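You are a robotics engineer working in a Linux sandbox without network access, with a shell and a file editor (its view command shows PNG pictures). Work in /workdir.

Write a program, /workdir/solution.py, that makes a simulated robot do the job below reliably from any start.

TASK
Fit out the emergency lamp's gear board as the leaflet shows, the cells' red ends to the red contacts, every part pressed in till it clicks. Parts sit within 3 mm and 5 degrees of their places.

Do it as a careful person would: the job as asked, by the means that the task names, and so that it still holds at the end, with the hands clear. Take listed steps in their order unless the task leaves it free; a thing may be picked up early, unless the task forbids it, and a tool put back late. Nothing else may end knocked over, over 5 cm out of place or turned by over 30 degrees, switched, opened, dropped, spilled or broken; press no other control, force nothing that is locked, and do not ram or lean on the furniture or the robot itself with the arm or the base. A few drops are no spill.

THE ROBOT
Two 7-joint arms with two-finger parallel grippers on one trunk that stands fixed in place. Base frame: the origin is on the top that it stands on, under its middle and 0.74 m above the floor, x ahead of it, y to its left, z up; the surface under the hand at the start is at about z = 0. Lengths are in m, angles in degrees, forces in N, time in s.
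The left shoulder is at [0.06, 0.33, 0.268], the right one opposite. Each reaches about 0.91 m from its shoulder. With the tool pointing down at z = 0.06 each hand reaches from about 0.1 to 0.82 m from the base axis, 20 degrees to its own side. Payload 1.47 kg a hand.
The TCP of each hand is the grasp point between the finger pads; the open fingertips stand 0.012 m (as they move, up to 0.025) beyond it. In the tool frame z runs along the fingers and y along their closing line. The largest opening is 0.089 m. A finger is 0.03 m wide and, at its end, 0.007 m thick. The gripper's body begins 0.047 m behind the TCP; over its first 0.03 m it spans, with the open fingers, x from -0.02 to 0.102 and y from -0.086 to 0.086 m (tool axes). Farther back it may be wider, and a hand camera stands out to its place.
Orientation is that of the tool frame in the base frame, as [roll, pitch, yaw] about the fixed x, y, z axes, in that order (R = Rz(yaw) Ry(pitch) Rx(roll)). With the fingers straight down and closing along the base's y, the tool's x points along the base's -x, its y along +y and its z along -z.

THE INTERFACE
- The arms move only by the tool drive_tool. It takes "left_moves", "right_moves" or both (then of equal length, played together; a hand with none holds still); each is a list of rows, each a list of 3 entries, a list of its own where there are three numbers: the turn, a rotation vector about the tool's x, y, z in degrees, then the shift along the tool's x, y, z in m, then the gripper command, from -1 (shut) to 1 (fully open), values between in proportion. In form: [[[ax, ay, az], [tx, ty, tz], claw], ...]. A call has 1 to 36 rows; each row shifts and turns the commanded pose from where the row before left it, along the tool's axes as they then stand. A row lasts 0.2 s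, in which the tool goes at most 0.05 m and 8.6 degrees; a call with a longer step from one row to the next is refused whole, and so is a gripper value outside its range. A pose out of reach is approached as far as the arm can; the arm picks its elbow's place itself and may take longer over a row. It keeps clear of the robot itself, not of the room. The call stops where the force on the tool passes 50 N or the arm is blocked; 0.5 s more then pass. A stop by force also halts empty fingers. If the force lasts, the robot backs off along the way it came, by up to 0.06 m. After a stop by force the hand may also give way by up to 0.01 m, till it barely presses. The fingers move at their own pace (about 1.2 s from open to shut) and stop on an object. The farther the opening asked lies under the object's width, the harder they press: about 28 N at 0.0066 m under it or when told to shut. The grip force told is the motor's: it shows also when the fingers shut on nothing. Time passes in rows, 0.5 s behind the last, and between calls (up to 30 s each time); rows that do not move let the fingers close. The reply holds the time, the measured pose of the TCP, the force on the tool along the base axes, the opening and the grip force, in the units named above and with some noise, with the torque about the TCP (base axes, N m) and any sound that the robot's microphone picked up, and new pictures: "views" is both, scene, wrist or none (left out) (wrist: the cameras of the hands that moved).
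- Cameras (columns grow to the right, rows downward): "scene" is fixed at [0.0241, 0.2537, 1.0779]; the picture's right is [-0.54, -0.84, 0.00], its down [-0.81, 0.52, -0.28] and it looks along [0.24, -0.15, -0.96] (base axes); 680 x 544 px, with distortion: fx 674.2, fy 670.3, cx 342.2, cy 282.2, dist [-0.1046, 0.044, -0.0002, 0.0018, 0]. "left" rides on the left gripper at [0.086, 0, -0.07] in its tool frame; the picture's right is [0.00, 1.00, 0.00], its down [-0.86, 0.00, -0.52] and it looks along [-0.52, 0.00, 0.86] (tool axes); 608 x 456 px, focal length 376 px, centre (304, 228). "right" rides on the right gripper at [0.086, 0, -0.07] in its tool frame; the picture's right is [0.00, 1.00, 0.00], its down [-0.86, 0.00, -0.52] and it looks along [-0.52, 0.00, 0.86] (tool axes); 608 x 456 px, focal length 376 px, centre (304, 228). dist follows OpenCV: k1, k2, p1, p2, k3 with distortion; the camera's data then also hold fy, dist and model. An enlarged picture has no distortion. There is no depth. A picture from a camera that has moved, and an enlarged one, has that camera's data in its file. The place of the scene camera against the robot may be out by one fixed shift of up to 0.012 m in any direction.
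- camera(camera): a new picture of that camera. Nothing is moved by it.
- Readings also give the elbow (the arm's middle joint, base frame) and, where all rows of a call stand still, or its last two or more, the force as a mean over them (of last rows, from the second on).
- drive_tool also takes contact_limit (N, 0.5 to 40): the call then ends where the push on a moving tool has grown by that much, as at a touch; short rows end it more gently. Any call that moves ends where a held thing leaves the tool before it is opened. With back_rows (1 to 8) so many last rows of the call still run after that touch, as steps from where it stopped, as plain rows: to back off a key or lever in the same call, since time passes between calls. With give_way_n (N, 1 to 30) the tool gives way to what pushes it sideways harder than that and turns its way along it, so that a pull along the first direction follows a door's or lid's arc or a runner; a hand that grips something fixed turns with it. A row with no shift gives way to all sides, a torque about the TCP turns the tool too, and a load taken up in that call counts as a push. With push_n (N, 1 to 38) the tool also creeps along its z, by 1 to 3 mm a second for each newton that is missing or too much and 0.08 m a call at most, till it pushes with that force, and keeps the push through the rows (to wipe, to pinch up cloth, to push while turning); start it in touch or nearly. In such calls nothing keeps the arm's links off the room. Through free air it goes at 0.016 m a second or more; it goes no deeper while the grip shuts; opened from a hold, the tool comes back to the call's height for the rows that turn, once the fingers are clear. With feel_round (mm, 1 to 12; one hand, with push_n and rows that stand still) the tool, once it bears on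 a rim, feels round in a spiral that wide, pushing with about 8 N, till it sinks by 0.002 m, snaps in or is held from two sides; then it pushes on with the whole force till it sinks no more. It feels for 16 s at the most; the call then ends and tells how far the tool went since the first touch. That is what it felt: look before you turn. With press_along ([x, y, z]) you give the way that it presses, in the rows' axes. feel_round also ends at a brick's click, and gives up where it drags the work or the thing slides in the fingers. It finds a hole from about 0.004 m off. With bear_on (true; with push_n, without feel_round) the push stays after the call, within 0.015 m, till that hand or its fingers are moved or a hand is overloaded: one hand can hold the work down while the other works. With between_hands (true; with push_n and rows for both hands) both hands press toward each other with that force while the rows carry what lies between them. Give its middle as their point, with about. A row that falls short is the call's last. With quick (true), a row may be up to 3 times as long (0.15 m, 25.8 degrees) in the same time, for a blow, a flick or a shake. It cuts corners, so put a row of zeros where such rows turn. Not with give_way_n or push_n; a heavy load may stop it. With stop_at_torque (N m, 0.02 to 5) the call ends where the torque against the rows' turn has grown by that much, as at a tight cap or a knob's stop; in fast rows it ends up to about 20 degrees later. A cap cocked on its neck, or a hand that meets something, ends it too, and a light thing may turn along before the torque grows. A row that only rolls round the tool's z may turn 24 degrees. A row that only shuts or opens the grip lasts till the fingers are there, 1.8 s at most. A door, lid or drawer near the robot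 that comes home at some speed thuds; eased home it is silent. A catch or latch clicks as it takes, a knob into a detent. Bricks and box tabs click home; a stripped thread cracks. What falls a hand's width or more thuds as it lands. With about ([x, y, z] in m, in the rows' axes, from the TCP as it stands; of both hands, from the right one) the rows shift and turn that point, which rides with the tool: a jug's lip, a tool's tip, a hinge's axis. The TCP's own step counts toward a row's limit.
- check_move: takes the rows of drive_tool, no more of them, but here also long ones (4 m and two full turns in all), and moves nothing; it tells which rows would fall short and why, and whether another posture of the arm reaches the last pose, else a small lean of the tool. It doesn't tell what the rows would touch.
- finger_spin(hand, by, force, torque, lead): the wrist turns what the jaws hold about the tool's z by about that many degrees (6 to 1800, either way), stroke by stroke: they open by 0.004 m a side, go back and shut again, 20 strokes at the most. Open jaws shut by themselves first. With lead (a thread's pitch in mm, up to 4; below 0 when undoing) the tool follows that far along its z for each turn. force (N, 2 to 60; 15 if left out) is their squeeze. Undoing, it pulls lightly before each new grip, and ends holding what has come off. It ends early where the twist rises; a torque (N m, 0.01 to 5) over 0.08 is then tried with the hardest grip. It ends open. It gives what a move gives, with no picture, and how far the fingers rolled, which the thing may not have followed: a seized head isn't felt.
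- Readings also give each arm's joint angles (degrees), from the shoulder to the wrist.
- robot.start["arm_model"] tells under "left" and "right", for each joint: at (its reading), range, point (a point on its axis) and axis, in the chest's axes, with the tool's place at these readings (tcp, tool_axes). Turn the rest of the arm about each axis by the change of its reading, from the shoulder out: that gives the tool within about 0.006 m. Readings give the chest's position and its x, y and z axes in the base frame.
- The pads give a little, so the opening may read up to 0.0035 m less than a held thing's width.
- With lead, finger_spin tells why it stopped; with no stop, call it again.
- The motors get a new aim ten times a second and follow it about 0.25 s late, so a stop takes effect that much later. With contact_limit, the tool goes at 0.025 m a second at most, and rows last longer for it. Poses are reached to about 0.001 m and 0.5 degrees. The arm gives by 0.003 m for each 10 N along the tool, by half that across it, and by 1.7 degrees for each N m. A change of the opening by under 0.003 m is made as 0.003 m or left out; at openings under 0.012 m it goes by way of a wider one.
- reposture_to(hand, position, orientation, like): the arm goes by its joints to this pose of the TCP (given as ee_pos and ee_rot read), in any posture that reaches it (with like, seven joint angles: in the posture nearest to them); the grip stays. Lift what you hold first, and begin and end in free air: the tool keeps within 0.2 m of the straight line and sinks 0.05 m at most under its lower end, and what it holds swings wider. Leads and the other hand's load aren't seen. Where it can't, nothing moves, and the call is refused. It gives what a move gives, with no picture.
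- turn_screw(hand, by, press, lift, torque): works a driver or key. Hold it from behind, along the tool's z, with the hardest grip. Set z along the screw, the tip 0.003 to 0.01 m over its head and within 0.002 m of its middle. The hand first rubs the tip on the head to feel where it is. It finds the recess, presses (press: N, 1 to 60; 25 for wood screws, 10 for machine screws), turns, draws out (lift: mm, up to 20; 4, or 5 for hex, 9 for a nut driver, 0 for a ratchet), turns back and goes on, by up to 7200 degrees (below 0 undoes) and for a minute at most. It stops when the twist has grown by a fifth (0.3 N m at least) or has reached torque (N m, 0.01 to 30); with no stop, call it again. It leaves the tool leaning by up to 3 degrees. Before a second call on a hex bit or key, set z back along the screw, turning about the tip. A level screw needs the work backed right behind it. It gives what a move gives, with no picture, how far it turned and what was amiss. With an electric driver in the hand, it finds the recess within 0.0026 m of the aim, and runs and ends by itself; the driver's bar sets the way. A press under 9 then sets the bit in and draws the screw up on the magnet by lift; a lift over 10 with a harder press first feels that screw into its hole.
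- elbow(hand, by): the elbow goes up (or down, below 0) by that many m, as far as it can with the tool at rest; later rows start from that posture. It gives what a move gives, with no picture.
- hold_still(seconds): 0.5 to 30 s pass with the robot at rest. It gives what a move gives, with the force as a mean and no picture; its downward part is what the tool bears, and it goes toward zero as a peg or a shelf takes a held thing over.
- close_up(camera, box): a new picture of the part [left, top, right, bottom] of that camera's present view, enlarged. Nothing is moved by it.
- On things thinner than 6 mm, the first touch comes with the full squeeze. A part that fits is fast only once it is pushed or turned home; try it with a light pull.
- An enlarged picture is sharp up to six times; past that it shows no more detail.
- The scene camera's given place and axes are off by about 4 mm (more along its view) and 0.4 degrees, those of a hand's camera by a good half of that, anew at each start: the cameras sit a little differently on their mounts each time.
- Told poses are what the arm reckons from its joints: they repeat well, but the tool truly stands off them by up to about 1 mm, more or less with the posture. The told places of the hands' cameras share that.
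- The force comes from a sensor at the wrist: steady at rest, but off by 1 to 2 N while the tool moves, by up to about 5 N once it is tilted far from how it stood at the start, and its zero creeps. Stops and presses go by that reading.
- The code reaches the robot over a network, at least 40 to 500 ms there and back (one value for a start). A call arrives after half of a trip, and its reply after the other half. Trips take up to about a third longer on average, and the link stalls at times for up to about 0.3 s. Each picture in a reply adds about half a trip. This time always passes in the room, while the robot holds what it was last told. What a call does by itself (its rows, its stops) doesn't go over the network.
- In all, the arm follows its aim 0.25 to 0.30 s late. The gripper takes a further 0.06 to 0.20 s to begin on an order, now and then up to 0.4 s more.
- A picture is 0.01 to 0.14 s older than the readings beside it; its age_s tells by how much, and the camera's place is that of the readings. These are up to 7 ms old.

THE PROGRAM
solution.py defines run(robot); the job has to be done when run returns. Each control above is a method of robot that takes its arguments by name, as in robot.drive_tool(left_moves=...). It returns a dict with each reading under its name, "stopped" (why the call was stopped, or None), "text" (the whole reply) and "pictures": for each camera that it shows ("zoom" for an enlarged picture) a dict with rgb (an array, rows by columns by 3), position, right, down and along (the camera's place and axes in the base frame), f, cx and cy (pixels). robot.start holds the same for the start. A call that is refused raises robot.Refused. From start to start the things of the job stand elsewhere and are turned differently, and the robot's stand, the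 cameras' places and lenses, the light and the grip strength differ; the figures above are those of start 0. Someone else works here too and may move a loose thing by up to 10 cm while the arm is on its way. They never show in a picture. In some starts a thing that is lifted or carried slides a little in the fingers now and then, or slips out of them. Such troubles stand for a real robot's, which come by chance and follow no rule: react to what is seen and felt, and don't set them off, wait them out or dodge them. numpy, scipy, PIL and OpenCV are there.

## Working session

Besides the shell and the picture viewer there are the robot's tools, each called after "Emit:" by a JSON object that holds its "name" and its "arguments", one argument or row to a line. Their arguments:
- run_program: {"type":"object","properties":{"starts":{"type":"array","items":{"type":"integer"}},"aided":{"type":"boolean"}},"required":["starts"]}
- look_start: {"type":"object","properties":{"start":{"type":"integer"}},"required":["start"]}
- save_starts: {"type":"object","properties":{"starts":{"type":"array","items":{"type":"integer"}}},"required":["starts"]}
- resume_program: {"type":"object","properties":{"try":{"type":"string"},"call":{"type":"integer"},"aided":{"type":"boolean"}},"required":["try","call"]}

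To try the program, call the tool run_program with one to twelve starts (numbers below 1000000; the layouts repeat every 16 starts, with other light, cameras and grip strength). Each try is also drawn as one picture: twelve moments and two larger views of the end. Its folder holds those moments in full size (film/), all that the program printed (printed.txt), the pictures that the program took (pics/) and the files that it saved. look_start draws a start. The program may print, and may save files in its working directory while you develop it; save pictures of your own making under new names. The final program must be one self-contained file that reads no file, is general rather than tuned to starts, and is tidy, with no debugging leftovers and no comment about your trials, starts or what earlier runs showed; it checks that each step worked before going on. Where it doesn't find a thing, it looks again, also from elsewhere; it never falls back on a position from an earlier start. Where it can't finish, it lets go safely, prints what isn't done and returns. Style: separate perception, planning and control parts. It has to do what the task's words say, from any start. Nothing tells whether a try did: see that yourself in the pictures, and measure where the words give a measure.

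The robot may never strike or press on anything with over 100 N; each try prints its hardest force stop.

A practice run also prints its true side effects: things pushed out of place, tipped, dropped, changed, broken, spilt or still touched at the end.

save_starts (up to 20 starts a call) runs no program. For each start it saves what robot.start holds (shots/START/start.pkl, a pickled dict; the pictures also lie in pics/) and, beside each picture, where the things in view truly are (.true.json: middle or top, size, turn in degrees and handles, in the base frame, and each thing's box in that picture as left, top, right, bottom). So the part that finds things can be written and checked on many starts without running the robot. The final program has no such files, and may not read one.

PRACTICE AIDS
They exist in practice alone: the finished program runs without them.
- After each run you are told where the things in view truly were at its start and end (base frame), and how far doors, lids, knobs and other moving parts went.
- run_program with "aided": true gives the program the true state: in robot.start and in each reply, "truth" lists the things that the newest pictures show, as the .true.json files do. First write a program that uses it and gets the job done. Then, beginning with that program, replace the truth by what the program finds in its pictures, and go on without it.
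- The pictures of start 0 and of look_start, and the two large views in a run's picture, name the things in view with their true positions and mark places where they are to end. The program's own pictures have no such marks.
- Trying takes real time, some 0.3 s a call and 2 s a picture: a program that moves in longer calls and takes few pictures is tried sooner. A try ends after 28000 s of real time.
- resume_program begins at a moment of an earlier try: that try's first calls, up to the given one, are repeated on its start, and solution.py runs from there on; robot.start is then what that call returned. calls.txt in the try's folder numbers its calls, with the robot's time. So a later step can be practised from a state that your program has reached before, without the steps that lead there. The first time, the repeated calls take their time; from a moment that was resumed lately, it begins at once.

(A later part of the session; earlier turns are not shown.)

View /workdir/runs/002_start4/film.png

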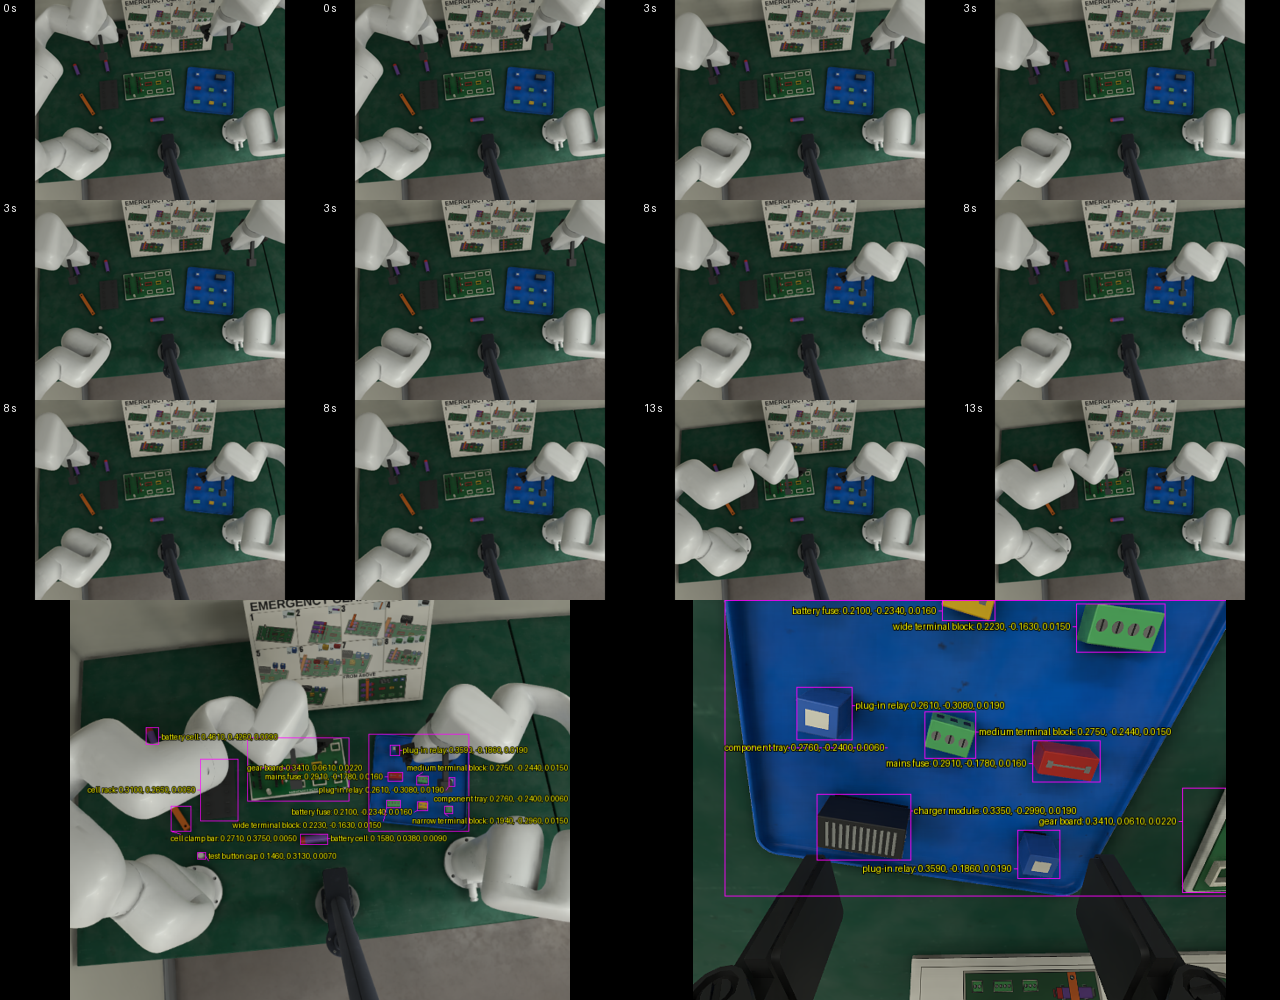

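```bash
cd /workdir; python3 -c "
import pickle, numpy as np
from scipy.spatial.transform import Rotation as Rot
np.set_printoptions(precision=4,suppress=True,linewidth=200)
for s in range(16):
    d=pickle.load(open(f'shots/{s}/start.pkl','rb'))
    for h in ('left','right'):
        p=d['pictures'][h]; R=Rot.from_euler('xyz',d[h+'_ee_rot'],degrees=True)
        print(s,h,R.inv().apply(p['position']-np.array(d[h+'_ee_pos'])),R.inv().apply(p['along']),p['f'],p['cx'],p['cy'],p.get('dist'),p['rgb'].shape,np.round(d[h+'_joint angles']))
    p=d['pictures']['scene']; print('   ',p['f'],p.get('model'),p.get('dist'))
"
cat > solution.py <<'EOF'
import numpy as np, os, pickle, time
from scipy.spatial.transform import Rotation as Rot

def pose(r, h):
    return np.array(r[h+'_ee_pos']), Rot.from_euler('xyz', r[h+'_ee_rot'], degrees=True)

def down(yaw, pitch=0):
    return Rot.from_euler('xyz', [180, pitch, 180+yaw], degrees=True)

def rows_to(p0, R0, p1, R1, claw, step=0.04, astep=8):
    rv = (R0.inv()*R1).as_rotvec()
    n = int(max(1, np.ceil(np.linalg.norm(p1-p0)/step), np.ceil(np.degrees(np.linalg.norm(rv))/astep)))
    rows=[]; R=R0
    for i in range(n):
        rows.append([np.degrees(rv/n).tolist(), R.inv().apply((p1-p0)/n).tolist(), claw])
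        R = R*Rot.from_rotvec(rv/n)
    return rows

def run(robot):
    st = {'r': robot.start}
    def chk(h, p, R, claw=-0.2):
        p0, R0 = pose(st['r'], h)
        p=np.array(p)
        rows = rows_to(p0, R0, p+[0,0,0.15], R, claw, 1, 180)+rows_to(p+[0,0,0.15], R, p, R, claw, 0.05, 180)
        t=time.time()
        r = robot.check_move(**{h+'_moves': rows})
        print(h,p,np.round(R.as_euler('xyz',degrees=True)),round(time.time()-t,2),list(r.keys()),r['text'])
    for yaw in (0,90,180,-90):
        chk('left',[0.146,0.313,0.02],down(yaw))
        chk('right',[0.146,0.313,0.02],down(yaw))
        chk('right',[0.176,-0.308,0.03],down(yaw))
        chk('left',[0.07,0.068,0.02],down(yaw))
EOF
```

```text
0 left [ 0.0849  0.0006 -0.0704] [-0.5154 -0.      0.857 ] 376.4 304.0 228.0 None (456, 608, 3) [  60.  -41.  -46.  129.  -28.   83. -154.]
0 right [ 0.0866  0.0002 -0.0706] [-0.5162  0.0001  0.8565] 376.4 304.0 228.0 None (456, 608, 3) [  38.   -8.    4.  112.    0.   76. -139.]
    674.2 radial [-0.1046  0.044  -0.0002  0.0018  0.    ]
1 left [ 0.0844 -0.0003 -0.0704] [-0.5174  0.0005  0.8558] 376.4 304.0 228.0 None (456, 608, 3) [  69.  -49.  -38.  126.  -28.   96. -140.]
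1 right [ 0.0864  0.0007 -0.0704] [-0.5177  0.0013  0.8555] 376.4 304.0 228.0 None (456, 608, 3) [  28.    4.    9.   99.   -1.   76. -143.]
    600.6 radial [-0.1046  0.044  -0.0002  0.0018  0.    ]
2 left [ 0.0864  0.0012 -0.0704] [-0.5161 -0.0015  0.8565] 376.4 304.0 228.0 None (456, 608, 3) [  39.  -18.  -15.  123.   -5.   75. -154.]
2 right [ 0.0861 -0.001  -0.0706] [-0.5161 -0.0018  0.8565] 376.4 304.0 228.0 None (456, 608, 3) [  61.  -32.  -24.  127.  -13.   83. -138.]
    632.8 radial [-0.1046  0.044  -0.0002  0.0018  0.    ]
3 left [ 0.085   0.0007 -0.0702] [-0.519   0.0018  0.8548] 376.4 304.0 228.0 None (456, 608, 3) [  31.   11.   11.   86.   -2.   83. -137.]
3 right [ 0.0862 -0.0005 -0.0706] [-0.5185  0.0018  0.855 ] 376.4 304.0 228.0 None (456, 608, 3) [-79. -15.  -2. 113.  -1.  82.  99.]
    657.2 radial [-0.1046  0.044  -0.0002  0.0018  0.    ]
4 left [ 0.0851  0.0007 -0.0703] [-0.518   0.0005  0.8554] 376.4 304.0 228.0 None (456, 608, 3) [  39.  -19.  -15.  122.   -5.   76. -154.]
4 right [ 0.0864 -0.0005 -0.0707] [-0.5174 -0.0012  0.8558] 376.4 304.0 228.0 None (456, 608, 3) [  91.  -47.  -58.  126.  -38.   85. -132.]
    606.2 radial [-0.1046  0.044  -0.0002  0.0018  0.    ]
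5 left [ 0.0857  0.0012 -0.0705] [-0.5161 -0.0014  0.8566] 376.4 304.0 228.0 None (456, 608, 3) [  27.    7.   13.   90.   -2.   83. -140.]
5 right [ 0.0857 -0.001  -0.0703] [-0.5171 -0.0006  0.8559] 376.4 304.0 228.0 None (456, 608, 3) [-82. -14.  -1. 127.  -0.  67.  97.]
    374.7 radial [-0.1046  0.044  -0.0002  0.0018  0.    ]
6 left [ 0.0868  0.0009 -0.0704] [-0.5159 -0.0005  0.8566] 376.4 304.0 228.0 None (456, 608, 3) [  37.  -23.  -16.  122.   -6.   80. -156.]
6 right [ 0.0851 -0.0009 -0.0704] [-0.5172  0.0003  0.8558] 376.4 304.0 228.0 None (456, 608, 3) [  83.  -20.  -52.  125.  -17.   69. -141.]
    602.7 radial [-0.1046  0.044  -0.0002  0.0018  0.    ]
7 left [ 0.0851  0.0008 -0.0703] [-0.5179 -0.0009  0.8554] 376.4 304.0 228.0 None (456, 608, 3) [  40.   -9.  -12.  122.   -2.   66. -152.]
7 right [ 0.0867 -0.0002 -0.0707] [-0.5179 -0.0003  0.8555] 376.4 304.0 228.0 None (456, 608, 3) [  92.  -30.  -82.  114.  -31.   73. -159.]
    581.4 radial [-0.1046  0.044  -0.0002  0.0018  0.    ]
8 left [ 0.0861  0.001  -0.0705] [-0.5178  0.0009  0.8556] 376.4 304.0 228.0 None (456, 608, 3) [  78.  -23.  -63.  121.  -22.   71. -155.]
8 right [ 0.0856 -0.0011 -0.0703] [-0.5165 -0.0002  0.8562] 376.4 304.0 228.0 None (456, 608, 3) [  42.   -7.  -13.  122.   -2.   65. -151.]
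    577.2 radial [-0.1046  0.044  -0.0002  0.0018  0.    ]
9 left [ 0.0854 -0.0012 -0.0706] [-0.5175 -0.0005  0.8557] 376.4 304.0 228.0 None (456, 608, 3) [  40.   -7.  -12.  120.   -2.   67. -151.]
9 right [ 0.0855  0.001  -0.0705] [-0.5167  0.0001  0.8562] 376.4 304.0 228.0 None (456, 608, 3) [  78.  -36.  -48.  129.  -26.   78. -138.]
    678.1 radial [-0.1046  0.044  -0.0002  0.0018  0.    ]
10 left [ 0.0867  0.0005 -0.0706] [-0.5177  0.0002  0.8556] 376.4 304.0 228.0 None (456, 608, 3) [  15.   18.   24.   86.   -7.   78. -140.]
10 right [ 0.0849 -0.0005 -0.0704] [-0.5173 -0.0004  0.8558] 376.4 304.0 228.0 None (456, 608, 3) [  74.  -27.  -65.  118.  -25.   76. -162.]
    670.0 radial [-0.1046  0.044  -0.0002  0.0018  0.    ]
11 left [ 0.0865  0.0001 -0.0704] [-0.5164  0.0014  0.8563] 376.4 304.0 228.0 None (456, 608, 3) [  32.   -8.    8.  114.    1.   74. -140.]
11 right [ 0.0852 -0.0005 -0.0703] [-0.5161  0.001   0.8565] 376.4 304.0 228.0 None (456, 608, 3) [  59.  -44.  -42.  127.  -28.   88. -152.]
    522.7 radial [-0.1046  0.044  -0.0002  0.0018  0.    ]
12 left [ 0.0851 -0.001  -0.0704] [-0.5165  0.0007  0.8563] 376.4 304.0 228.0 None (456, 608, 3) [  41.   -8.    1.  110.    0.   78. -139.]
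12 right [ 0.0857  0.0009 -0.0705] [-0.5169  0.0025  0.856 ] 376.4 304.0 228.0 None (456, 608, 3) [-56. -29.  43. 134.  20.  69. 155.]
    592.1 radial [-0.1046  0.044  -0.0002  0.0018  0.    ]
13 left [ 0.0862 -0.0012 -0.0704] [-0.5182 -0.0006  0.8552] 376.4 304.0 228.0 None (456, 608, 3) [  37.  -24.  -17.  129.   -7.   74. -156.]
13 right [ 0.085   0.0008 -0.0704] [-0.5181 -0.0006  0.8553] 376.4 304.0 228.0 None (456, 608, 3) [  49.  -17.  -11.  121.   -3.   76. -141.]
    613.1 radial [-0.1046  0.044  -0.0002  0.0018  0.    ]
14 left [ 0.0846 -0.0004 -0.0706] [-0.5175 -0.0011  0.8557] 376.4 304.0 228.0 None (456, 608, 3) [  40.  -15.  -14.  120.   -4.   75. -153.]
14 right [ 0.0866  0.0002 -0.0704] [-0.5176 -0.0014  0.8556] 376.4 304.0 228.0 None (456, 608, 3) [  84.  -16.  -53.  124.  -14.   66. -142.]
    678.1 radial [-0.1046  0.044  -0.0002  0.0018  0.    ]
15 left [ 0.0852 -0.0012 -0.0705] [-0.5156 -0.0017  0.8568] 376.4 304.0 228.0 None (456, 608, 3) [-50. -16.  22. 114.   6.  82. 150.]
15 right [ 0.0855  0.0012 -0.0703] [-0.5166 -0.0006  0.8562] 376.4 304.0 228.0 None (456, 608, 3) [  47.    7.    5.   92.   -1.   81. -129.]
    628.5 radial [-0.1046  0.044  -0.0002  0.0018  0.    ]
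```

Emit:
{"name": "run_program", "arguments": {
  "starts": [4]
}}

```text
start 4: the program ran to its end; ended at 2 s after 16 calls; force stops 0; side effects: none; picture: runs/004_start4/film.png
truly, at the start (base frame, m): gear board middle [0.341, 0.061, 0.022], turned -89.0 degrees; charger module middle [0.335, -0.299, 0.019], turned -102.0 degrees; plug-in relay middle [0.359, -0.186, 0.019], turned -101.0 degrees; plug-in relay middle [0.261, -0.308, 0.019], turned -104.0 degrees; mains fuse middle [0.291, -0.178, 0.016], turned -100.0 degrees; battery fuse middle [0.21, -0.234, 0.016], turned -105.0 degrees; narrow terminal block middle [0.194, -0.296, 0.015], turned -98.0 degrees; medium terminal block middle [0.275, -0.244, 0.015], turned -107.0 degrees; wide terminal block middle [0.223, -0.163, 0.015], turned -97.0 degrees; battery cell middle [0.158, 0.038, 0.009], turned 90.0 degrees; battery cell middle [0.463, 0.267, 0.009], turned 9.0 degrees; battery cell middle [0.461, 0.426, 0.009], turned 19.0 degrees; cell clamp bar middle [0.271, 0.375, 0.005], turned -61.0 degrees; test button cap middle [0.146, 0.313, 0.007], turned 6.0 degrees; leaflet middle [0.594, -0.074, 0.133], turned -90.0 degrees; component tray middle [0.276, -0.24, 0.006], turned -102.0 degrees
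truly, at the end (base frame, m): gear board middle [0.341, 0.061, 0.022], turned -89.0 degrees; charger module middle [0.335, -0.299, 0.019], turned -102.0 degrees; plug-in relay middle [0.359, -0.186, 0.019], turned -101.0 degrees; plug-in relay middle [0.261, -0.308, 0.019], turned -104.0 degrees; mains fuse middle [0.291, -0.178, 0.016], turned -100.0 degrees; battery fuse middle [0.21, -0.234, 0.016], turned -105.0 degrees; narrow terminal block middle [0.194, -0.296, 0.015], turned -98.0 degrees; medium terminal block middle [0.275, -0.244, 0.015], turned -107.0 degrees; wide terminal block middle [0.223, -0.163, 0.015], turned -97.0 degrees; battery cell middle [0.158, 0.038, 0.009], turned 90.0 degrees; battery cell middle [0.463, 0.267, 0.009], turned 9.0 degrees; battery cell middle [0.461, 0.426, 0.009], turned 19.0 degrees; cell clamp bar middle [0.271, 0.375, 0.005], turned -61.0 degrees; test button cap middle [0.146, 0.313, 0.007], turned 6.0 degrees; leaflet middle [0.594, -0.074, 0.133], turned -90.0 degrees; component tray middle [0.276, -0.24, 0.006], turned -102.0 degrees
e from here)
right [ 0.176 -0.308  0.03 ] [-180.    0.  -90.] 0.53 ['stopped', 'text', 'right hand would fall short', 'pictures'] right hand would fall short: row 1, 2, 3, 4 (row 1: the arm would meet the robot's body; short by 0.037 m and 12.0 degrees; no clear posture reaches the last pose from here)
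left [0.07  0.068 0.02 ] [-180.    0.  -90.] 0.72 ['stopped', 'text', 'every row is in reach', 'pictures'] every row is in reach
left [0.146 0.313 0.02 ] [-180.    0.   -0.] 0.83 ['stopped', 'text', 'left hand would fall short', 'pictures'] left hand would fall short: row 1, 2, 3, 4 (row 1: the arm would meet the robot's body; short by 0.042 m and 23.0 degrees; no clear posture reaches the last pose from here)
right [0.146 0.313 0.02 ] [-180.    0.   -0.] 0.59 ['stopped', 'text', 'right hand would fall short', 'pictures'] right hand would fall short: row 1, 2, 3, 4 (row 1: joint 1, 7 at its end (1 is at the shoulder); short by 0.251 m and 72.0 degrees; no clear posture reaches the last pose from here)
right [ 0.176 -0.308  0.03 ] [-180.    0.   -0.] 0.53 ['stopped', 'text', 'right hand would fall short', 'pictures'] right hand would fall short: row 1, 2, 3, 4 (row 1: joint 2, 7 at its end (1 is at the shoulder); short by 0.138 m and 90.0 degrees; no clear posture reaches the last pose from here; it does with the tool turned by [-11.0, 11.0, 0.0] degrees about the base axes)
left [0.07  0.068 0.02 ] [-180.    0.   -0.] 1.05 ['stopped', 'text', 'every row is in reach', 'pictures'] every row is in reach
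left [0.146 0.313 0.02 ] [180.   0.  90.] 0.59 ['stopped', 'text', 'left hand would fall short', 'pictures'] left hand would fall short: row 1, 2, 3, 4 (row 1: the arm would meet the robot's body; short by 0.061 m and 17.0 degrees; no clear posture reaches the last pose from here)
right [0.146 0.313 0.02 ] [180.   0.  90.] 1.05 ['stopped', 'text', 'right hand would fall short', 'pictures'] right hand would fall short: row 1, 2, 3, 4 (row 1: the arm would meet the other arm; short by 0.055 m and 8.0 degrees; no clear posture reaches the last pose from here)
right [ 0.176 -0.308  0.03 ] [180.   0.  90.] 0.7 ['stopped', 'text', 'right hand would fall short', 'pictures'] right hand would fall short: row 1, 2, 3, 4 (row 1: the arm would meet the robot's body; short by 0.049 m and 16.0 degrees; no clear posture reaches the last pose from here)
left [0.07  0.068 0.02 ] [180.   0.  90.] 0.23 ['stopped', 'text', 'every row is in reach', 'pictures'] every row is in reach
```

```bash
cd /workdir; cut -c1-330 runs/004_start4/printed.txt | sed "s/\['stopped.*'pictures'\]//"; python3 -c "
import pickle, numpy as np
for s in (0,3,15):
    d=pickle.load(open(f'shots/{s}/start.pkl','rb'))
    print(d['arm_model']['left']['range'],d['arm_model']['left']['point'][0], d['arm_model']['right']['point'][0])
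"
```

```text
left [0.146 0.313 0.02 ] [180.   0. 180.] 0.47  left hand would fall short: row 1, 2, 3, 4 (row 1: the arm would meet the robot's body; short by 0.088 m and 0.0 degrees; no clear posture reaches the last pose from here)
right [0.146 0.313 0.02 ] [180.   0. 180.] 0.84  right hand would fall short: row 1, 2, 3, 4 (row 1: the arm would meet the other arm; short by 0.088 m and 0.0 degrees; no clear posture reaches the last pose from here)
right [ 0.176 -0.308  0.03 ] [180.   0. 180.] 0.5  right hand would fall short: row 1, 2, 3, 4 (row 1: the arm would meet the robot's body; short by 0.069 m and 0.0 degrees; no clear posture reaches the last pose from here)
left [0.07  0.068 0.02 ] [180.   0. 180.] 0.23  every row is in reach
left [0.146 0.313 0.02 ] [-180.    0.  -90.] 0.62  left hand would fall short: row 1, 2, 3, 4 (row 1: the arm would meet the robot's body; short by 0.079 m and 21.0 degrees; no clear posture reaches the last pose from here)
right [0.146 0.313 0.02 ] [-180.    0.  -90.] 0.7  right hand would fall short: row 1, 2, 3, 4 (row 1: the arm would meet the other arm; short by 0.065 m and 9.0 degrees; no clear posture reaches the last pose from here)
right [ 0.176 -0.308  0.03 ] [-180.    0.  -90.] 0.53  right hand would fall short: row 1, 2, 3, 4 (row 1: the arm would meet the robot's body; short by 0.037 m and 12.0 degrees; no clear posture reaches the last pose from here)
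left [0.07  0.068 0.02 ] [-180.    0.  -90.] 0.72  every row is in reach
left [0.146 0.313 0.02 ] [-180.    0.   -0.] 0.83  left hand would fall short: row 1, 2, 3, 4 (row 1: the arm would meet the robot's body; short by 0.042 m and 23.0 degrees; no clear posture reaches the last pose from here)
right [0.146 0.313 0.02 ] [-180.    0.   -0.] 0.59  right hand would fall short: row 1, 2, 3, 4 (row 1: joint 1, 7 at its end (1 is at the shoulder); short by 0.251 m and 72.0 degrees; no clear posture reaches the last pose from here)
right [ 0.176 -0.308  0.03 ] [-180.    0.   -0.] 0.53  right hand would fall short: row 1, 2, 3, 4 (row 1: joint 2, 7 at its end (1 is at the shoulder); short by 0.138 m and 90.0 degrees; no clear posture reaches the last pose from here; it does with the tool turned b
left [0.07  0.068 0.02 ] [-180.    0.   -0.] 1.05  every row is in reach
left [0.146 0.313 0.02 ] [180.   0.  90.] 0.59  left hand would fall short: row 1, 2, 3, 4 (row 1: the arm would meet the robot's body; short by 0.061 m and 17.0 degrees; no clear posture reaches the last pose from here)
right [0.146 0.313 0.02 ] [180.   0.  90.] 1.05  right hand would fall short: row 1, 2, 3, 4 (row 1: the arm would meet the other arm; short by 0.055 m and 8.0 degrees; no clear posture reaches the last pose from here)
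right [ 0.176 -0.308  0.03 ] [180.   0.  90.] 0.7  right hand would fall short: row 1, 2, 3, 4 (row 1: the arm would meet the robot's body; short by 0.049 m and 16.0 degrees; no clear posture reaches the last pose from here)
left [0.07  0.068 0.02 ] [180.   0.  90.] 0.23  every row is in reach
[[-175.0, 175.0], [-116.0, 118.0], [-175.0, 175.0], [-3.0, 181.0], [-175.0, 175.0], [-95.0, 178.0], [-175.0, 175.0]] [0.06, 0.33, 0.0] [0.06, -0.33, 0.0]
[[-175.0, 175.0], [-116.0, 118.0], [-175.0, 175.0], [-3.0, 181.0], [-175.0, 175.0], [-95.0, 178.0], [-175.0, 175.0]] [0.06, 0.33, 0.0] [0.06, -0.33, 0.0]
[[-175.0, 175.0], [-116.0, 118.0], [-175.0, 175.0], [-3.0, 181.0], [-175.0, 175.0], [-95.0, 178.0], [-175.0, 175.0]] [0.06, 0.33, 0.0] [0.06, -0.33, 0.0]
```

```bash
mkdir -p /workdir/dev /workdir/data; cd /workdir; cat > dev/xlib.py <<'EOF'
import numpy as np, os, pickle, time
from scipy.spatial.transform import Rotation as Rot
np.set_printoptions(precision=4,suppress=True,linewidth=200)
def pose(r, h):
    return np.array(r[h+'_ee_pos']), Rot.from_euler('xyz', r[h+'_ee_rot'], degrees=True)
def down(yaw, pitch=0, roll=0):
    return Rot.from_euler('z',yaw,degrees=True)*Rot.from_euler('xyz', [180+roll, pitch, 180], degrees=True)
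def rows_to(p0, R0, p1, R1, claw, step=0.04, astep=8):
    rv = (R0.inv()*R1).as_rotvec()
    n = int(max(1, np.ceil(np.linalg.norm(p1-p0)/step), np.ceil(np.degrees(np.linalg.norm(rv))/astep)))
    rows=[]; R=R0
    for i in range(n):
        rows.append([np.degrees(rv/n).tolist(), R.inv().apply((p1-p0)/n).tolist(), claw])
        R = R*Rot.from_rotvec(rv/n)
    return rows
class X:
    def __init__(s,robot):
        s.robot=robot; s.r=robot.start; s.log=[]; s.claw={'left':1,'right':1}
    def note(s,tag,r,h):
        s.log.append((tag,h,r))
        if h+'_ee_pos' in r:
            s.r=r
            print(tag,h,r['time_s'],r[h+'_ee_pos'],r[h+'_ee_rot'],'F',r[h+'_contact_force'],'w',r[h+'_gripper_width'],r[h+'_gripper_force'],'q',r[h+'_joint angles'],r['stopped'],{k:v for k,v in r.items() if not k.startswith(('left_','right_','chest','text','pictures','truth','time_s','stopped'))})
        return r
    def go(s,h,p,R,claw=None,views='none',tag='go',step=0.04,extra=0,**kw):
        if claw is not None: s.claw[h]=claw
        p0,R0=pose(s.r,h)
        rows=rows_to(p0,R0,np.array(p,float),R,s.claw[h],step)+[[[0,0,0],[0,0,0],s.claw[h]]]*extra
        if views!='none': kw['views']=views
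        return s.note(tag,s.robot.drive_tool(**{h+'_moves':rows},**kw),h)
    def grip(s,h,claw,n=1):
        s.claw[h]=claw
        return s.note('grip',s.robot.drive_tool(**{h+'_moves':[[[0,0,0],[0,0,0],claw]]*n}),h)
    def pic(s,h,tag='pic'):
        r=s.robot.camera(camera=h); s.log.append((tag,h,dict(s.r,pictures=r['pictures'],truth=r.get('truth')))); return r['pictures'][h]
    def zoom(s,h,box,tag='zoom'):
        r=s.robot.close_up(camera=h,box=[int(b) for b in box]); s.log.append((tag,h,dict(s.r,pictures=r['pictures'],truth=r.get('truth')))); return r['pictures']['zoom']
    def zoom_at(s,h,pic,P,half,tag='zoom'):
        d=np.array(P)-pic['position']; u=pic['cx']+pic['f']*(d@pic['right'])/(d@pic['along']); v=pic['cy']+pic['f']*(d@pic['down'])/(d@pic['along'])
        H,W=pic['rgb'].shape[:2]; hw=half*pic['f']/(d@pic['along']); hh=hw*H/W
        u=np.clip(u,hw,W-hw); v=np.clip(v,hh,H-hh)
        return s.zoom(h,[u-hw,v-hh,u+hw,v+hh],tag)
    def save(s,name):
        pickle.dump(s.log,open('/workdir/data/'+name,'wb'))
def aim(target,R,dist):
    """TCP position that puts target on the camera axis at dist"""
    return np.array(target)-R.apply(np.array([0.086,0,-0.07])+dist*np.array([-0.517,0,0.856]))
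EOF
cat > solution.py <<'EOF'
import sys; sys.path.insert(0,'/workdir/dev')
from xlib import *
def run(robot):
    x=X(robot)
    x.go('right',[0.35,-0.35,0.3],down(0))
    B=np.array([0.341,0.061,0.01])
    for yaw,pitch,dist in [(0,0,0.25),(0,-30,0.26),(-45,0,0.25),(-90,0,0.25),(-90,-30,0.28),(-135,0,0.25),(-180,0,0.25),(-180,-30,0.26),(-225,0,0.25),(-270,0,0.25),(-270,15,0.25)]:
        R=down(yaw,pitch)
        p=aim(B,R,dist)
        x.go('left',p,R,extra=2)
        pic=x.pic('left','board')
        if yaw%90==0:
            for dy in (-0.075,0,0.075):
                x.zoom_at('left',pic,B+[0,dy,0],0.075,'boardzoom')
    # finger tip heights
    R=down(-180)
    x.go('left',[0.36,0.38,0.15],R)
    for claw in (1,0.5,0,-0.3,-0.5,-0.65,-1):
        x.go('left',[0.36,0.38,0.035],R,claw=claw,extra=4)
        x.go('left',[0.36,0.38,0.0],R,contact_limit=3,step=0.002,tag='touch')
        x.note('hold',robot.hold_still(seconds=0.5),'left')
    x.go('left',[0.36,0.38,0.15],R)
    x.save('board4.pkl')
EOF
```

```text
(no output)
```

Emit:
{"name": "run_program", "arguments": {
  "starts": [4],
  "aided": true
}}

```text
start 4: the program crashed; ended at 26 s after 50 calls; force stops 0; side effects: none; picture: runs/005_start4/film.png
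truly, at the start (base frame, m): gear board middle [0.341, 0.061, 0.022], turned -89.0 degrees; charger module middle [0.335, -0.299, 0.019], turned -102.0 degrees; plug-in relay middle [0.359, -0.186, 0.019], turned -101.0 degrees; plug-in relay middle [0.261, -0.308, 0.019], turned -104.0 degrees; mains fuse middle [0.291, -0.178, 0.016], turned -100.0 degrees; battery fuse middle [0.21, -0.234, 0.016], turned -105.0 degrees; narrow terminal block middle [0.194, -0.296, 0.015], turned -98.0 degrees; medium terminal block middle [0.275, -0.244, 0.015], turned -107.0 degrees; wide terminal block middle [0.223, -0.163, 0.015], turned -97.0 degrees; battery cell middle [0.158, 0.038, 0.009], turned 90.0 degrees; battery cell middle [0.463, 0.267, 0.009], turned 9.0 degrees; battery cell middle [0.461, 0.426, 0.009], turned 19.0 degrees; cell clamp bar middle [0.271, 0.375, 0.005], turned -61.0 degrees; test button cap middle [0.146, 0.313, 0.007], turned 6.0 degrees; leaflet middle [0.594, -0.074, 0.133], turned -90.0 degrees; component tray middle [0.276, -0.24, 0.006], turned -102.0 degrees
truly, at the end (base frame, m): gear board middle [0.341, 0.061, 0.022], turned -89.0 degrees; charger module middle [0.335, -0.299, 0.019], turned -102.0 degrees; plug-in relay middle [0.359, -0.186, 0.019], turned -101.0 degrees; plug-in relay middle [0.261, -0.308, 0.019], turned -104.0 degrees; mains fuse middle [0.291, -0.178, 0.016], turned -100.0 degrees; battery fuse middle [0.21, -0.234, 0.016], turned -105.0 degrees; narrow terminal block middle [0.194, -0.296, 0.015], turned -98.0 degrees; medium terminal block middle [0.275, -0.244, 0.015], turned -107.0 degrees; wide terminal block middle [0.223, -0.163, 0.015], turned -97.0 degrees; battery cell middle [0.158, 0.038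, 0.009], turned 90.0 degrees; cell clamp bar middle [0.271, 0.375, 0.005], turned -61.0 degrees; test button cap middle [0.146, 0.313, 0.007], turned 6.0 degrees; cell rack middle [0.31, 0.265, 0.005], turned -90.0 degrees; leaflet middle [0.594, -0.074, 0.133], turned -90.0 degrees; component tray middle [0.276, -0.24, 0.006], turned -102.0 degrees
7 at its end (1 is at the shoulder); short by 0.002 m and 8.0 degrees)', "left joints allow a turn about the tool's z of": [0.0, -360.0]}
go left 22.1 [0.3483, 0.0468, 0.1765] [-177.4, -21.3, 76.1] F [-0.2, 0.1, 0.1] w 0.0888 0.2 q [175.2, -102.9, -56.0, 113.1, -84.3, 147.3, -175.1] None {'left hand out of reach, approached as far as the arm can': 'row 1 (row 1: joint 1, 7 at its end (1 is at the shoulder); short by 0.002 m and 8.0 degrees)', "left joints allow a turn about the tool's z of": [0.0, -360.0]}
go left 23.7 [0.3483, 0.0469, 0.1765] [-177.4, -21.3, 76.1] F [-0.3, 0.3, 0.1] w 0.0888 0.1 q [175.2, -102.9, -56.0, 113.1, -84.3, 147.3, -175.1] None {'left hand out of reach, approached as far as the arm can': 'row 1 (row 1: joint 1, 7 at its end (1 is at the shoulder); short by 0.004 m and 8.0 degrees)', "left joints allow a turn about the tool's z of": [0.0, -360.0]}
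go left 25.3 [0.3474, 0.0491, 0.1767] [-177.4, -21.3, 75.6] F [-0.2, 0.2, 0.0] w 0.0888 0.0 q [174.8, -103.1, -55.9, 113.7, -84.1, 147.3, -175.4] None {'left hand out of reach, approached as far as the arm can': 'row 1 (row 1: joint 1, 7 at its end (1 is at the shoulder); short by 0.032 m and 8.0 degrees)', "left joints allow a turn about the tool's z of": [0.0, -360.0]}
go left 26.1 [0.3469, 0.0508, 0.1753] [-177.4, -21.3, 75.6] F [-0.3, 0.3, 0.3] w 0.0888 0.0 q [175.1, -104.2, -55.2, 114.1, -84.7, 148.4, -175.2] None {'left hand out of reach, approached as far as the arm can': 'row 1 (row 1: joint 1, 7 at its end (1 is at the shoulder); short by 0.034 m and 8.0 degrees)', "left joints allow a turn about the tool's z of": [0.0, -360.0]}
Traceback (most recent call last):
  File "solution.py", line 20, in run
    x.go('left',[0.36,0.38,0.0],R,contact_limit=3,step=0.002,tag='touch')
    ~~~~^^^^^^^^^^^^^^^^^^^^^^^^^^^^^^^^^^^^^^^^^^^^^^^^^^^^^^^^^^^^^^^^^
  File "/workdir/dev/xlib.py", line 30, in go
    return s.note(tag,s.robot.drive_tool(**{h+'_moves':rows},**kw),h)
                      ~~~~~~~~~~~~~~~~~~^^^^^^^^^^^^^^^^^^^^^^^^^^
Refused: the rows must be a list of 1 to 36 entries
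```

```bash
cd /workdir; cut -c1-300 runs/005_start4/printed.txt
```

```text
go right 1.4 [0.3495, -0.35, 0.3001] [179.9, 0.2, -180.0] F [-0.3, 0.1, -0.5] w 0.0888 0.1 q [71.2, -65.1, -43.4, 134.1, -39.3, 100.2, -138.8] None {"right joints allow a turn about the tool's z of": [360.0, -80.0]}
go left 3.7 [0.2973, 0.0612, 0.1533] [180.0, 0.1, -179.9] F [-0.4, 0.4, 0.1] w 0.0888 0.1 q [47.9, -15.5, 0.7, 146.2, 0.1, 49.3, -131.5] None {"left joints allow a turn about the tool's z of": [50.0, -350.0]}
go left 6.3 [0.3754, 0.061, 0.1663] [179.9, -30.3, -180.0] F [0.1, -0.1, 0.3] w 0.0888 0.0 q [40.8, 13.9, -9.8, 110.0, 17.3, 83.5, -155.4] None {"left joints allow a turn about the tool's z of": [20.0, -360.0]}
go left 9.5 [0.3109, 0.0907, 0.154] [179.9, 0.1, 134.9] F [-0.1, 0.3, -0.2] w 0.0888 0.1 q [62.1, -19.0, -18.2, 148.2, -7.7, 50.1, -175.3] None {"left joints allow a turn about the tool's z of": [0.0, -360.0]}
go left 12.0 [0.3406, 0.1051, 0.1538] [180.0, 0.0, 90.0] F [-0.5, 0.4, -0.1] w 0.0888 0.0 q [134.0, -91.5, -66.5, 138.4, -73.0, 106.5, -175.4] None {"left joints allow a turn about the tool's z of": [0.0, -360.0]}
go left 14.7 [0.3416, 0.0266, 0.1866] [179.9, -30.0, 90.2] F [-0.1, 0.0, 0.4] w 0.0888 0.1 q [172.4, -68.4, -80.3, 103.3, -61.7, 123.5, -169.8] None {"left joints allow a turn about the tool's z of": [10.0, -360.0]}
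go left 16.8 [0.3494, 0.0469, 0.1766] [-177.4, -21.1, 76.1] F [-0.2, 0.1, 0.3] w 0.0888 0.1 q [175.1, -103.1, -55.8, 113.0, -84.5, 147.2, -175.4] None {'left hand out of reach, approached as far as the arm can': 'row 3 (row 3: joint 1, 7 at its end (1 is at the shoulder); short by 0.01 m and 7.0 deg
go left 17.8 [0.3494, 0.0468, 0.1766] [-177.4, -21.3, 76.1] F [-0.3, 0.1, 0.0] w 0.0888 0.0 q [175.2, -102.9, -56.0, 112.9, -84.4, 147.3, -175.3] None {'left hand out of reach, approached as far as the arm can': 'row 1 (row 1: joint 1, 7 at its end (1 is at the shoulder); short by 0.004 m and 8.0 de
go left 19.4 [0.3483, 0.0469, 0.1765] [-177.4, -21.3, 76.1] F [-0.3, 0.3, 0.2] w 0.0888 0.0 q [175.2, -102.9, -56.0, 113.1, -84.3, 147.3, -175.1] None {'left hand out of reach, approached as far as the arm can': 'row 1 (row 1: joint 1, 7 at its end (1 is at the shoulder); short by 0.003 m and 7.0 de
go left 21.0 [0.3483, 0.0469, 0.1765] [-177.4, -21.3, 76.1] F [-0.3, 0.2, 0.1] w 0.0888 0.1 q [175.2, -102.9, -56.0, 113.1, -84.3, 147.3, -175.1] None {'left hand out of reach, approached as far as the arm can': 'row 1 (row 1: joint 1, 7 at its end (1 is at the shoulder); short by 0.002 m and 8.0 de
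go left 22.1 [0.3483, 0.0468, 0.1765] [-177.4, -21.3, 76.1] F [-0.2, 0.1, 0.1] w 0.0888 0.2 q [175.2, -102.9, -56.0, 113.1, -84.3, 147.3, -175.1] None {'left hand out of reach, approached as far as the arm can': 'row 1 (row 1: joint 1, 7 at its end (1 is at the shoulder); short by 0.002 m and 8.0 de
go left 23.7 [0.3483, 0.0469, 0.1765] [-177.4, -21.3, 76.1] F [-0.3, 0.3, 0.1] w 0.0888 0.1 q [175.2, -102.9, -56.0, 113.1, -84.3, 147.3, -175.1] None {'left hand out of reach, approached as far as the arm can': 'row 1 (row 1: joint 1, 7 at its end (1 is at the shoulder); short by 0.004 m and 8.0 de
go left 25.3 [0.3474, 0.0491, 0.1767] [-177.4, -21.3, 75.6] F [-0.2, 0.2, 0.0] w 0.0888 0.0 q [174.8, -103.1, -55.9, 113.7, -84.1, 147.3, -175.4] None {'left hand out of reach, approached as far as the arm can': 'row 1 (row 1: joint 1, 7 at its end (1 is at the shoulder); short by 0.032 m and 8.0 de
go left 26.1 [0.3469, 0.0508, 0.1753] [-177.4, -21.3, 75.6] F [-0.3, 0.3, 0.3] w 0.0888 0.0 q [175.1, -104.2, -55.2, 114.1, -84.7, 148.4, -175.2] None {'left hand out of reach, approached as far as the arm can': 'row 1 (row 1: joint 1, 7 at its end (1 is at the shoulder); short by 0.034 m and 8.0 de
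Traceback (most recent call last):
  File "solution.py", line 20, in run
    x.go('left',[0.36,0.38,0.0],R,contact_limit=3,step=0.002,tag='touch')
    ~~~~^^^^^^^^^^^^^^^^^^^^^^^^^^^^^^^^^^^^^^^^^^^^^^^^^^^^^^^^^^^^^^^^^
  File "/workdir/dev/xlib.py", line 30, in go
    return s.note(tag,s.robot.drive_tool(**{h+'_moves':rows},**kw),h)
                      ~~~~~~~~~~~~~~~~~~^^^^^^^^^^^^^^^^^^^^^^^^^^
Refused: the rows must be a list of 1 to 36 entries
```

```bash
cd /workdir; cat > dev/ortho.py <<'EOF'
import pickle, numpy as np, cv2
def project(p,P):
    d=P-p['position']; z=d@p['along']; x=(d@p['right'])/z; y=(d@p['down'])/z
    if p.get('dist') is not None:
        k1,k2,p1,p2,k3=p['dist']; r2=x*x+y*y; g=1+k1*r2+k2*r2**2+k3*r2**3
        x,y=x*g+2*p1*x*y+p2*(r2+2*x*x), y*g+p1*(r2+2*y*y)+2*p2*x*y
    u=p['cx']+p['f']*x; v=p['cy']+p.get('fy',p['f'])*y
    u[z<=0]=-1
    return u,v
if __name__=='__main__':
    ims=[]
    res=0.005
    xs=np.arange(0.9,-0.4,-res); ys=np.arange(1.0,-0.7,-res)
    X,Y=np.meshgrid(xs,ys,indexing='ij'); P=np.stack([X,Y,0*X],-1)
    for s in range(16):
        d=pickle.load(open(f'shots/{s}/start.pkl','rb')); p=d['pictures']['scene']
        u,v=project(p,P)
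        im=cv2.remap(p['rgb'][:,:,::-1].copy(),u.astype('f4'),v.astype('f4'),cv2.INTER_LINEAR)
        for y in (0.5,0.6,0.7,0.8): im[::4,int((1.0-y)/res)]=(0,255,255)
        for x in (0.6,0.7,0,-0.1): im[int((0.9-x)/res),::4]=(0,255,255)
        cv2.putText(im,str(s),(5,20),0,0.7,(0,0,255),2)
        ims.append(im); print(s,d['left_elbow'],d['right_elbow'])
    cv2.imwrite('pics/a.png',np.vstack([np.hstack(ims[i*4:i*4+4]) for i in range(4)]))
EOF
python3 dev/ortho.py
```

```text
0 [0.0121, 0.4909, 0.5141] [0.069, -0.3191, 0.5651]
1 [0.0219, 0.5229, 0.491] [0.122, -0.288, 0.5559]
2 [0.0362, 0.3679, 0.5621] [0.024, -0.4409, 0.5419]
3 [0.1462, 0.2648, 0.5449] [0.053, -0.305, 0.5651]
4 [0.0319, 0.3699, 0.5619] [0.1092, -0.5238, 0.4891]
5 [0.133, 0.28, 0.5521] [0.0562, -0.3101, 0.565]
6 [0.0162, 0.3811, 0.558] [0.0931, -0.405, 0.554]
7 [0.0711, 0.3359, 0.5652] [0.116, -0.469, 0.5252]
8 [0.0868, 0.43, 0.5471] [0.078, -0.3299, 0.5649]
9 [0.0779, 0.3291, 0.5648] [0.0678, -0.4779, 0.526]
10 [0.185, 0.274, 0.533] [0.0741, -0.452, 0.539]
11 [0.067, 0.317, 0.565] [0.0022, -0.497, 0.5068]
12 [0.0679, 0.3229, 0.566] [0.03, -0.2219, 0.5439]
13 [0.0091, 0.388, 0.5558] [0.0439, -0.3639, 0.563]
14 [0.046, 0.3579, 0.5639] [0.096, -0.386, 0.5583]
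15 [0.052, 0.2902, 0.563] [0.1181, -0.262, 0.5519]
```

View /workdir/pics/a.png

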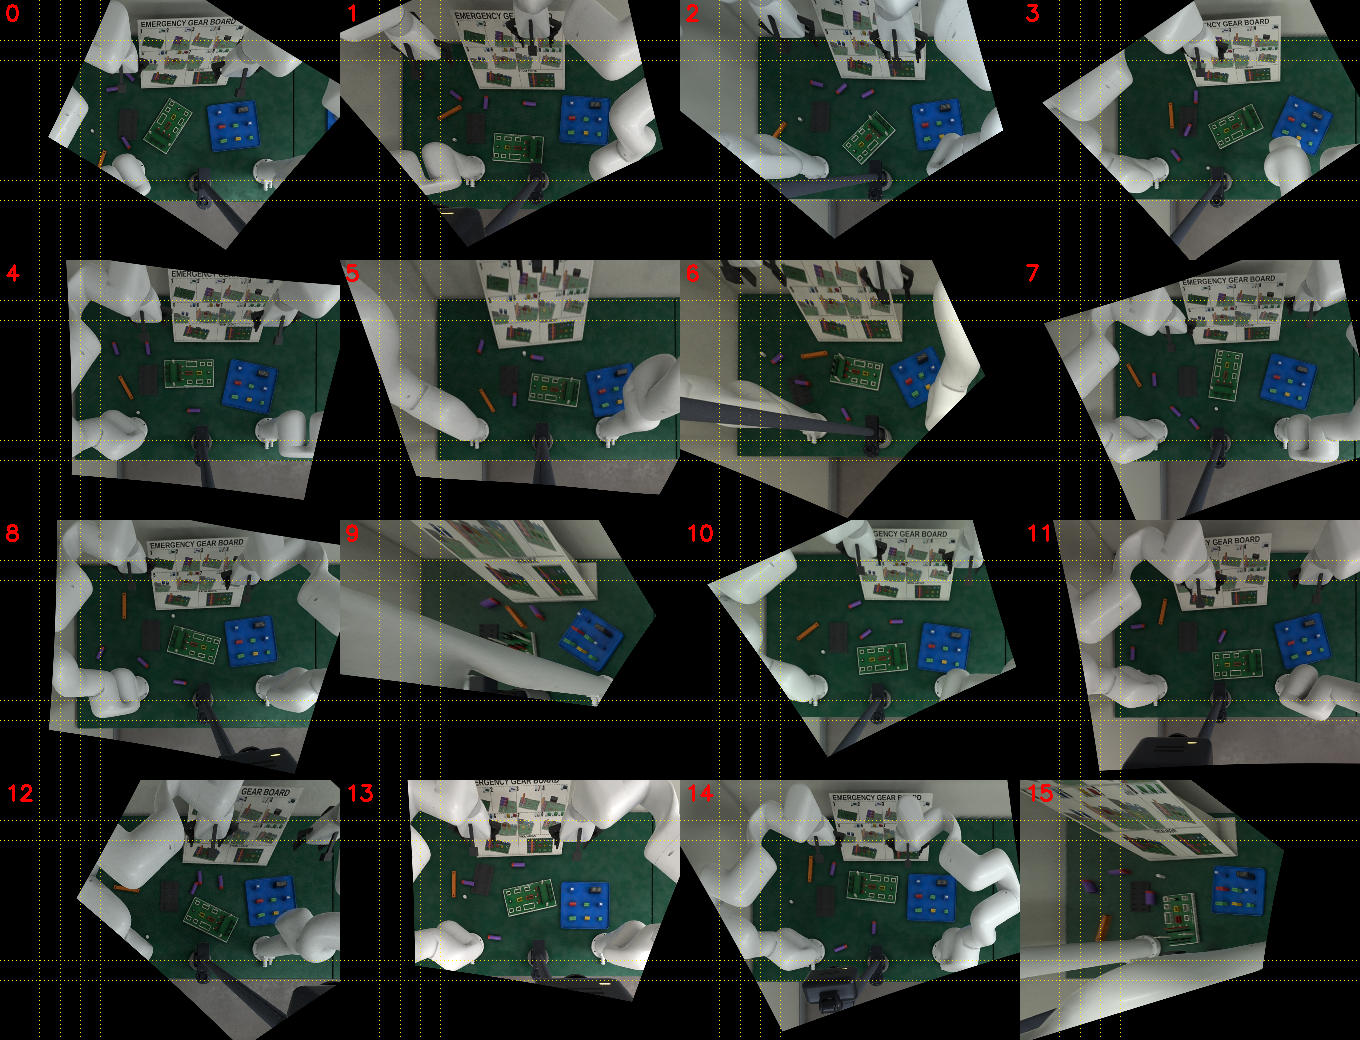

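```bash
cd /workdir; cat >> dev/xlib.py <<'EOF'
def rz(a):
    a=np.asarray(a,float); c,s=np.cos(a),np.sin(a); o=np.zeros_like(a); return np.stack([c,-s,o,s,c,o,o,o,o+1],-1).reshape(a.shape+(3,3))
def ry(a):
    a=np.asarray(a,float); c,s=np.cos(a),np.sin(a); o=np.zeros_like(a); return np.stack([c,o,s,o,o+1,o,-s,o,c],-1).reshape(a.shape+(3,3))
U=np.array([0.0525,0,0.293]); F=np.array([-0.0775,0,0.3425]); Wv=np.array([-0.076,0,0.2469])
LIM=np.radians([[-175.0, 175.0], [-116.0, 118.0], [-175.0, 175.0], [-3.0, 181.0], [-175.0, 175.0], [-95.0, 178.0], [-175.0, 175.0]])
def wrap(a): return (a+np.pi)%(2*np.pi)-np.pi
def SH(h): return np.array([0.06,0.33 if h=='left' else -0.33,0.268])
def SG(h): s=-1 if h=='left' else 1; return np.array([s,1,s,1,s,1,s])
def fk(h,qdeg):
    t=np.radians(qdeg)*SG(h)
    R3=rz(t[0])@ry(t[1])@rz(t[2]); R4=R3@ry(t[3]); R6=R4@rz(t[4])@ry(t[5])
    return SH(h)+R3@U+R4@F+R6@Wv, R6@rz(t[6]+np.pi), SH(h)+R3@U
def ik(h,p,R):
    t7=np.radians(np.arange(-174,175,1.0))
    R6=R@rz(-np.pi-t7); d=p-R6@Wv-SH(h)
    lu,lf=np.linalg.norm(U),np.linalg.norm(F)
    c=((d**2).sum(1)-lu**2-lf**2)/(2*lu*lf)
    t4=np.arccos(np.clip(c,-1,1))+np.arctan2(U[0],U[2])-np.arctan2(F[0],F[2])
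    v=ry(-t4)@U+F; d6=np.einsum('nji,nj->ni',R6,d)
    m2=v[:,0]**2-d6[:,1]**2; ok=(abs(c)<1)&(m2>0); out=[]
    for s in (1,-1):
        m=s*np.sqrt(np.maximum(m2,0))
        t6=wrap(np.arctan2(m,v[:,2])-np.arctan2(d6[:,0],d6[:,2])); t5=wrap(np.arctan2(0,v[:,0])-np.arctan2(d6[:,1],m))
        R3=R6@np.swapaxes(ry(t4)@rz(t5)@ry(t6),1,2)
        for b in (1,-1):
            t2=b*np.arccos(np.clip(R3[:,2,2],-1,1)); t1=np.arctan2(b*R3[:,1,2],b*R3[:,0,2]); t3=np.arctan2(b*R3[:,2,1],-b*R3[:,2,0])
            out.append((np.stack([t1,t2,t3,t4,t5,t6,t7],1)*SG(h))[ok])
    q=np.vstack(out)
    return np.degrees(q[((q>LIM[:,0]+0.03)&(q<LIM[:,1]-0.03)).all(1)])
def best(h,p,R):
    q=ik(h,np.array(p,float),R.as_matrix())
    return q[np.argmin(abs(q[:,2])*0.3+abs(q[:,4]))]
def rep(x,h,p,R,tag='rep'):
    q=best(h,p,R); t0=x.r['time_s']; q0=np.array(x.r[h+'_joint angles'])
    try:
        r=x.robot.reposture_to(hand=h,position=[float(v) for v in p],orientation=R.as_euler('xyz',degrees=True).tolist(),like=q.tolist())
    except x.robot.Refused as e:
        print('REFUSED',h,p,q.round(),e); return None
    print('  want',np.array(p),q.round(1),'dq',abs(q-q0).max().round(),'dt',round(r['time_s']-t0,1))
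    return x.note(tag,r,h)
EOF
python3 -c "
import sys; sys.path.insert(0,'dev')
from xlib import *
d=pickle.load(open('shots/0/start.pkl','rb'))
for h in ('left','right'):
    p,R,e=fk(h,d[h+'_joint angles']); print(p,d[h+'_ee_pos'],e,d[h+'_elbow'])
    q=ik(h,p,R); print(len(q),q[np.argmin(abs(q-d[h+'_joint angles']).sum(1))],d[h+'_joint angles'], max(abs(fk(h,a)[0]-p).max() for a in q))
"
cat > solution.py <<'EOF'
import sys; sys.path.insert(0,'/workdir/dev')
from xlib import *
def run(robot):
    x=X(robot)
    rep(x,'right',[0.35,-0.35,0.3],down(0))
    B=np.array([0.341,0.061,0.01])
    for yaw,pitch,dist in [(0,0,0.25),(0,-30,0.26),(45,0,0.25),(90,0,0.25),(90,-30,0.28),(135,0,0.25),(180,0,0.25),(180,-30,0.26),(225,0,0.25),(270,0,0.25),(270,15,0.25)]:
        R=down(yaw,pitch)
        p=aim(B,R,dist)
        if rep(x,'left',p,R) is None: continue
        x.note('hold',robot.hold_still(seconds=0.5),'left')
        pic=x.pic('left','board')
        if yaw%90==0:
            for dy in (-0.075,0,0.075):
                x.zoom_at('left',pic,B+[0,dy,0],0.075,'boardzoom')
    x.save('board4.pkl')
    # finger tip heights
    R=down(180)
    rep(x,'left',[0.38,0.36,0.15],R)
    for claw in (1,0.5,0,-0.3,-0.5,-0.65,-1):
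        x.go('left',[0.38,0.36,0.035],R,claw=claw,extra=4)
        x.go('left',[0.38,0.36,0.0],R,contact_limit=3,step=0.002,tag='touch')
        x.note('hold',robot.hold_still(seconds=0.5),'left')
    x.go('left',[0.38,0.36,0.15],R)
    x.save('board4.pkl')
EOF
```

```text
[0.4084 0.3357 0.2929] [0.4089, 0.3354, 0.2935] [0.0123 0.4907 0.514 ] [0.0121, 0.4909, 0.5141]
515 [  60.3438  -40.5995  -45.717   128.912   -27.999    83.0366 -154.    ] [60.5, -40.7, -45.8, 128.9, -28.1, 83.1, -153.9] 5.551115123125783e-16
[ 0.3896 -0.0378  0.3105] [0.3895, -0.0375, 0.3111] [ 0.0688 -0.319   0.5653] [0.069, -0.3191, 0.5651]
346 [  37.8   -7.5    3.6  111.5    0.3   76.1 -139. ] [37.8, -7.5, 3.6, 111.5, 0.3, 76.1, -139.0] 5.551115123125783e-16
```

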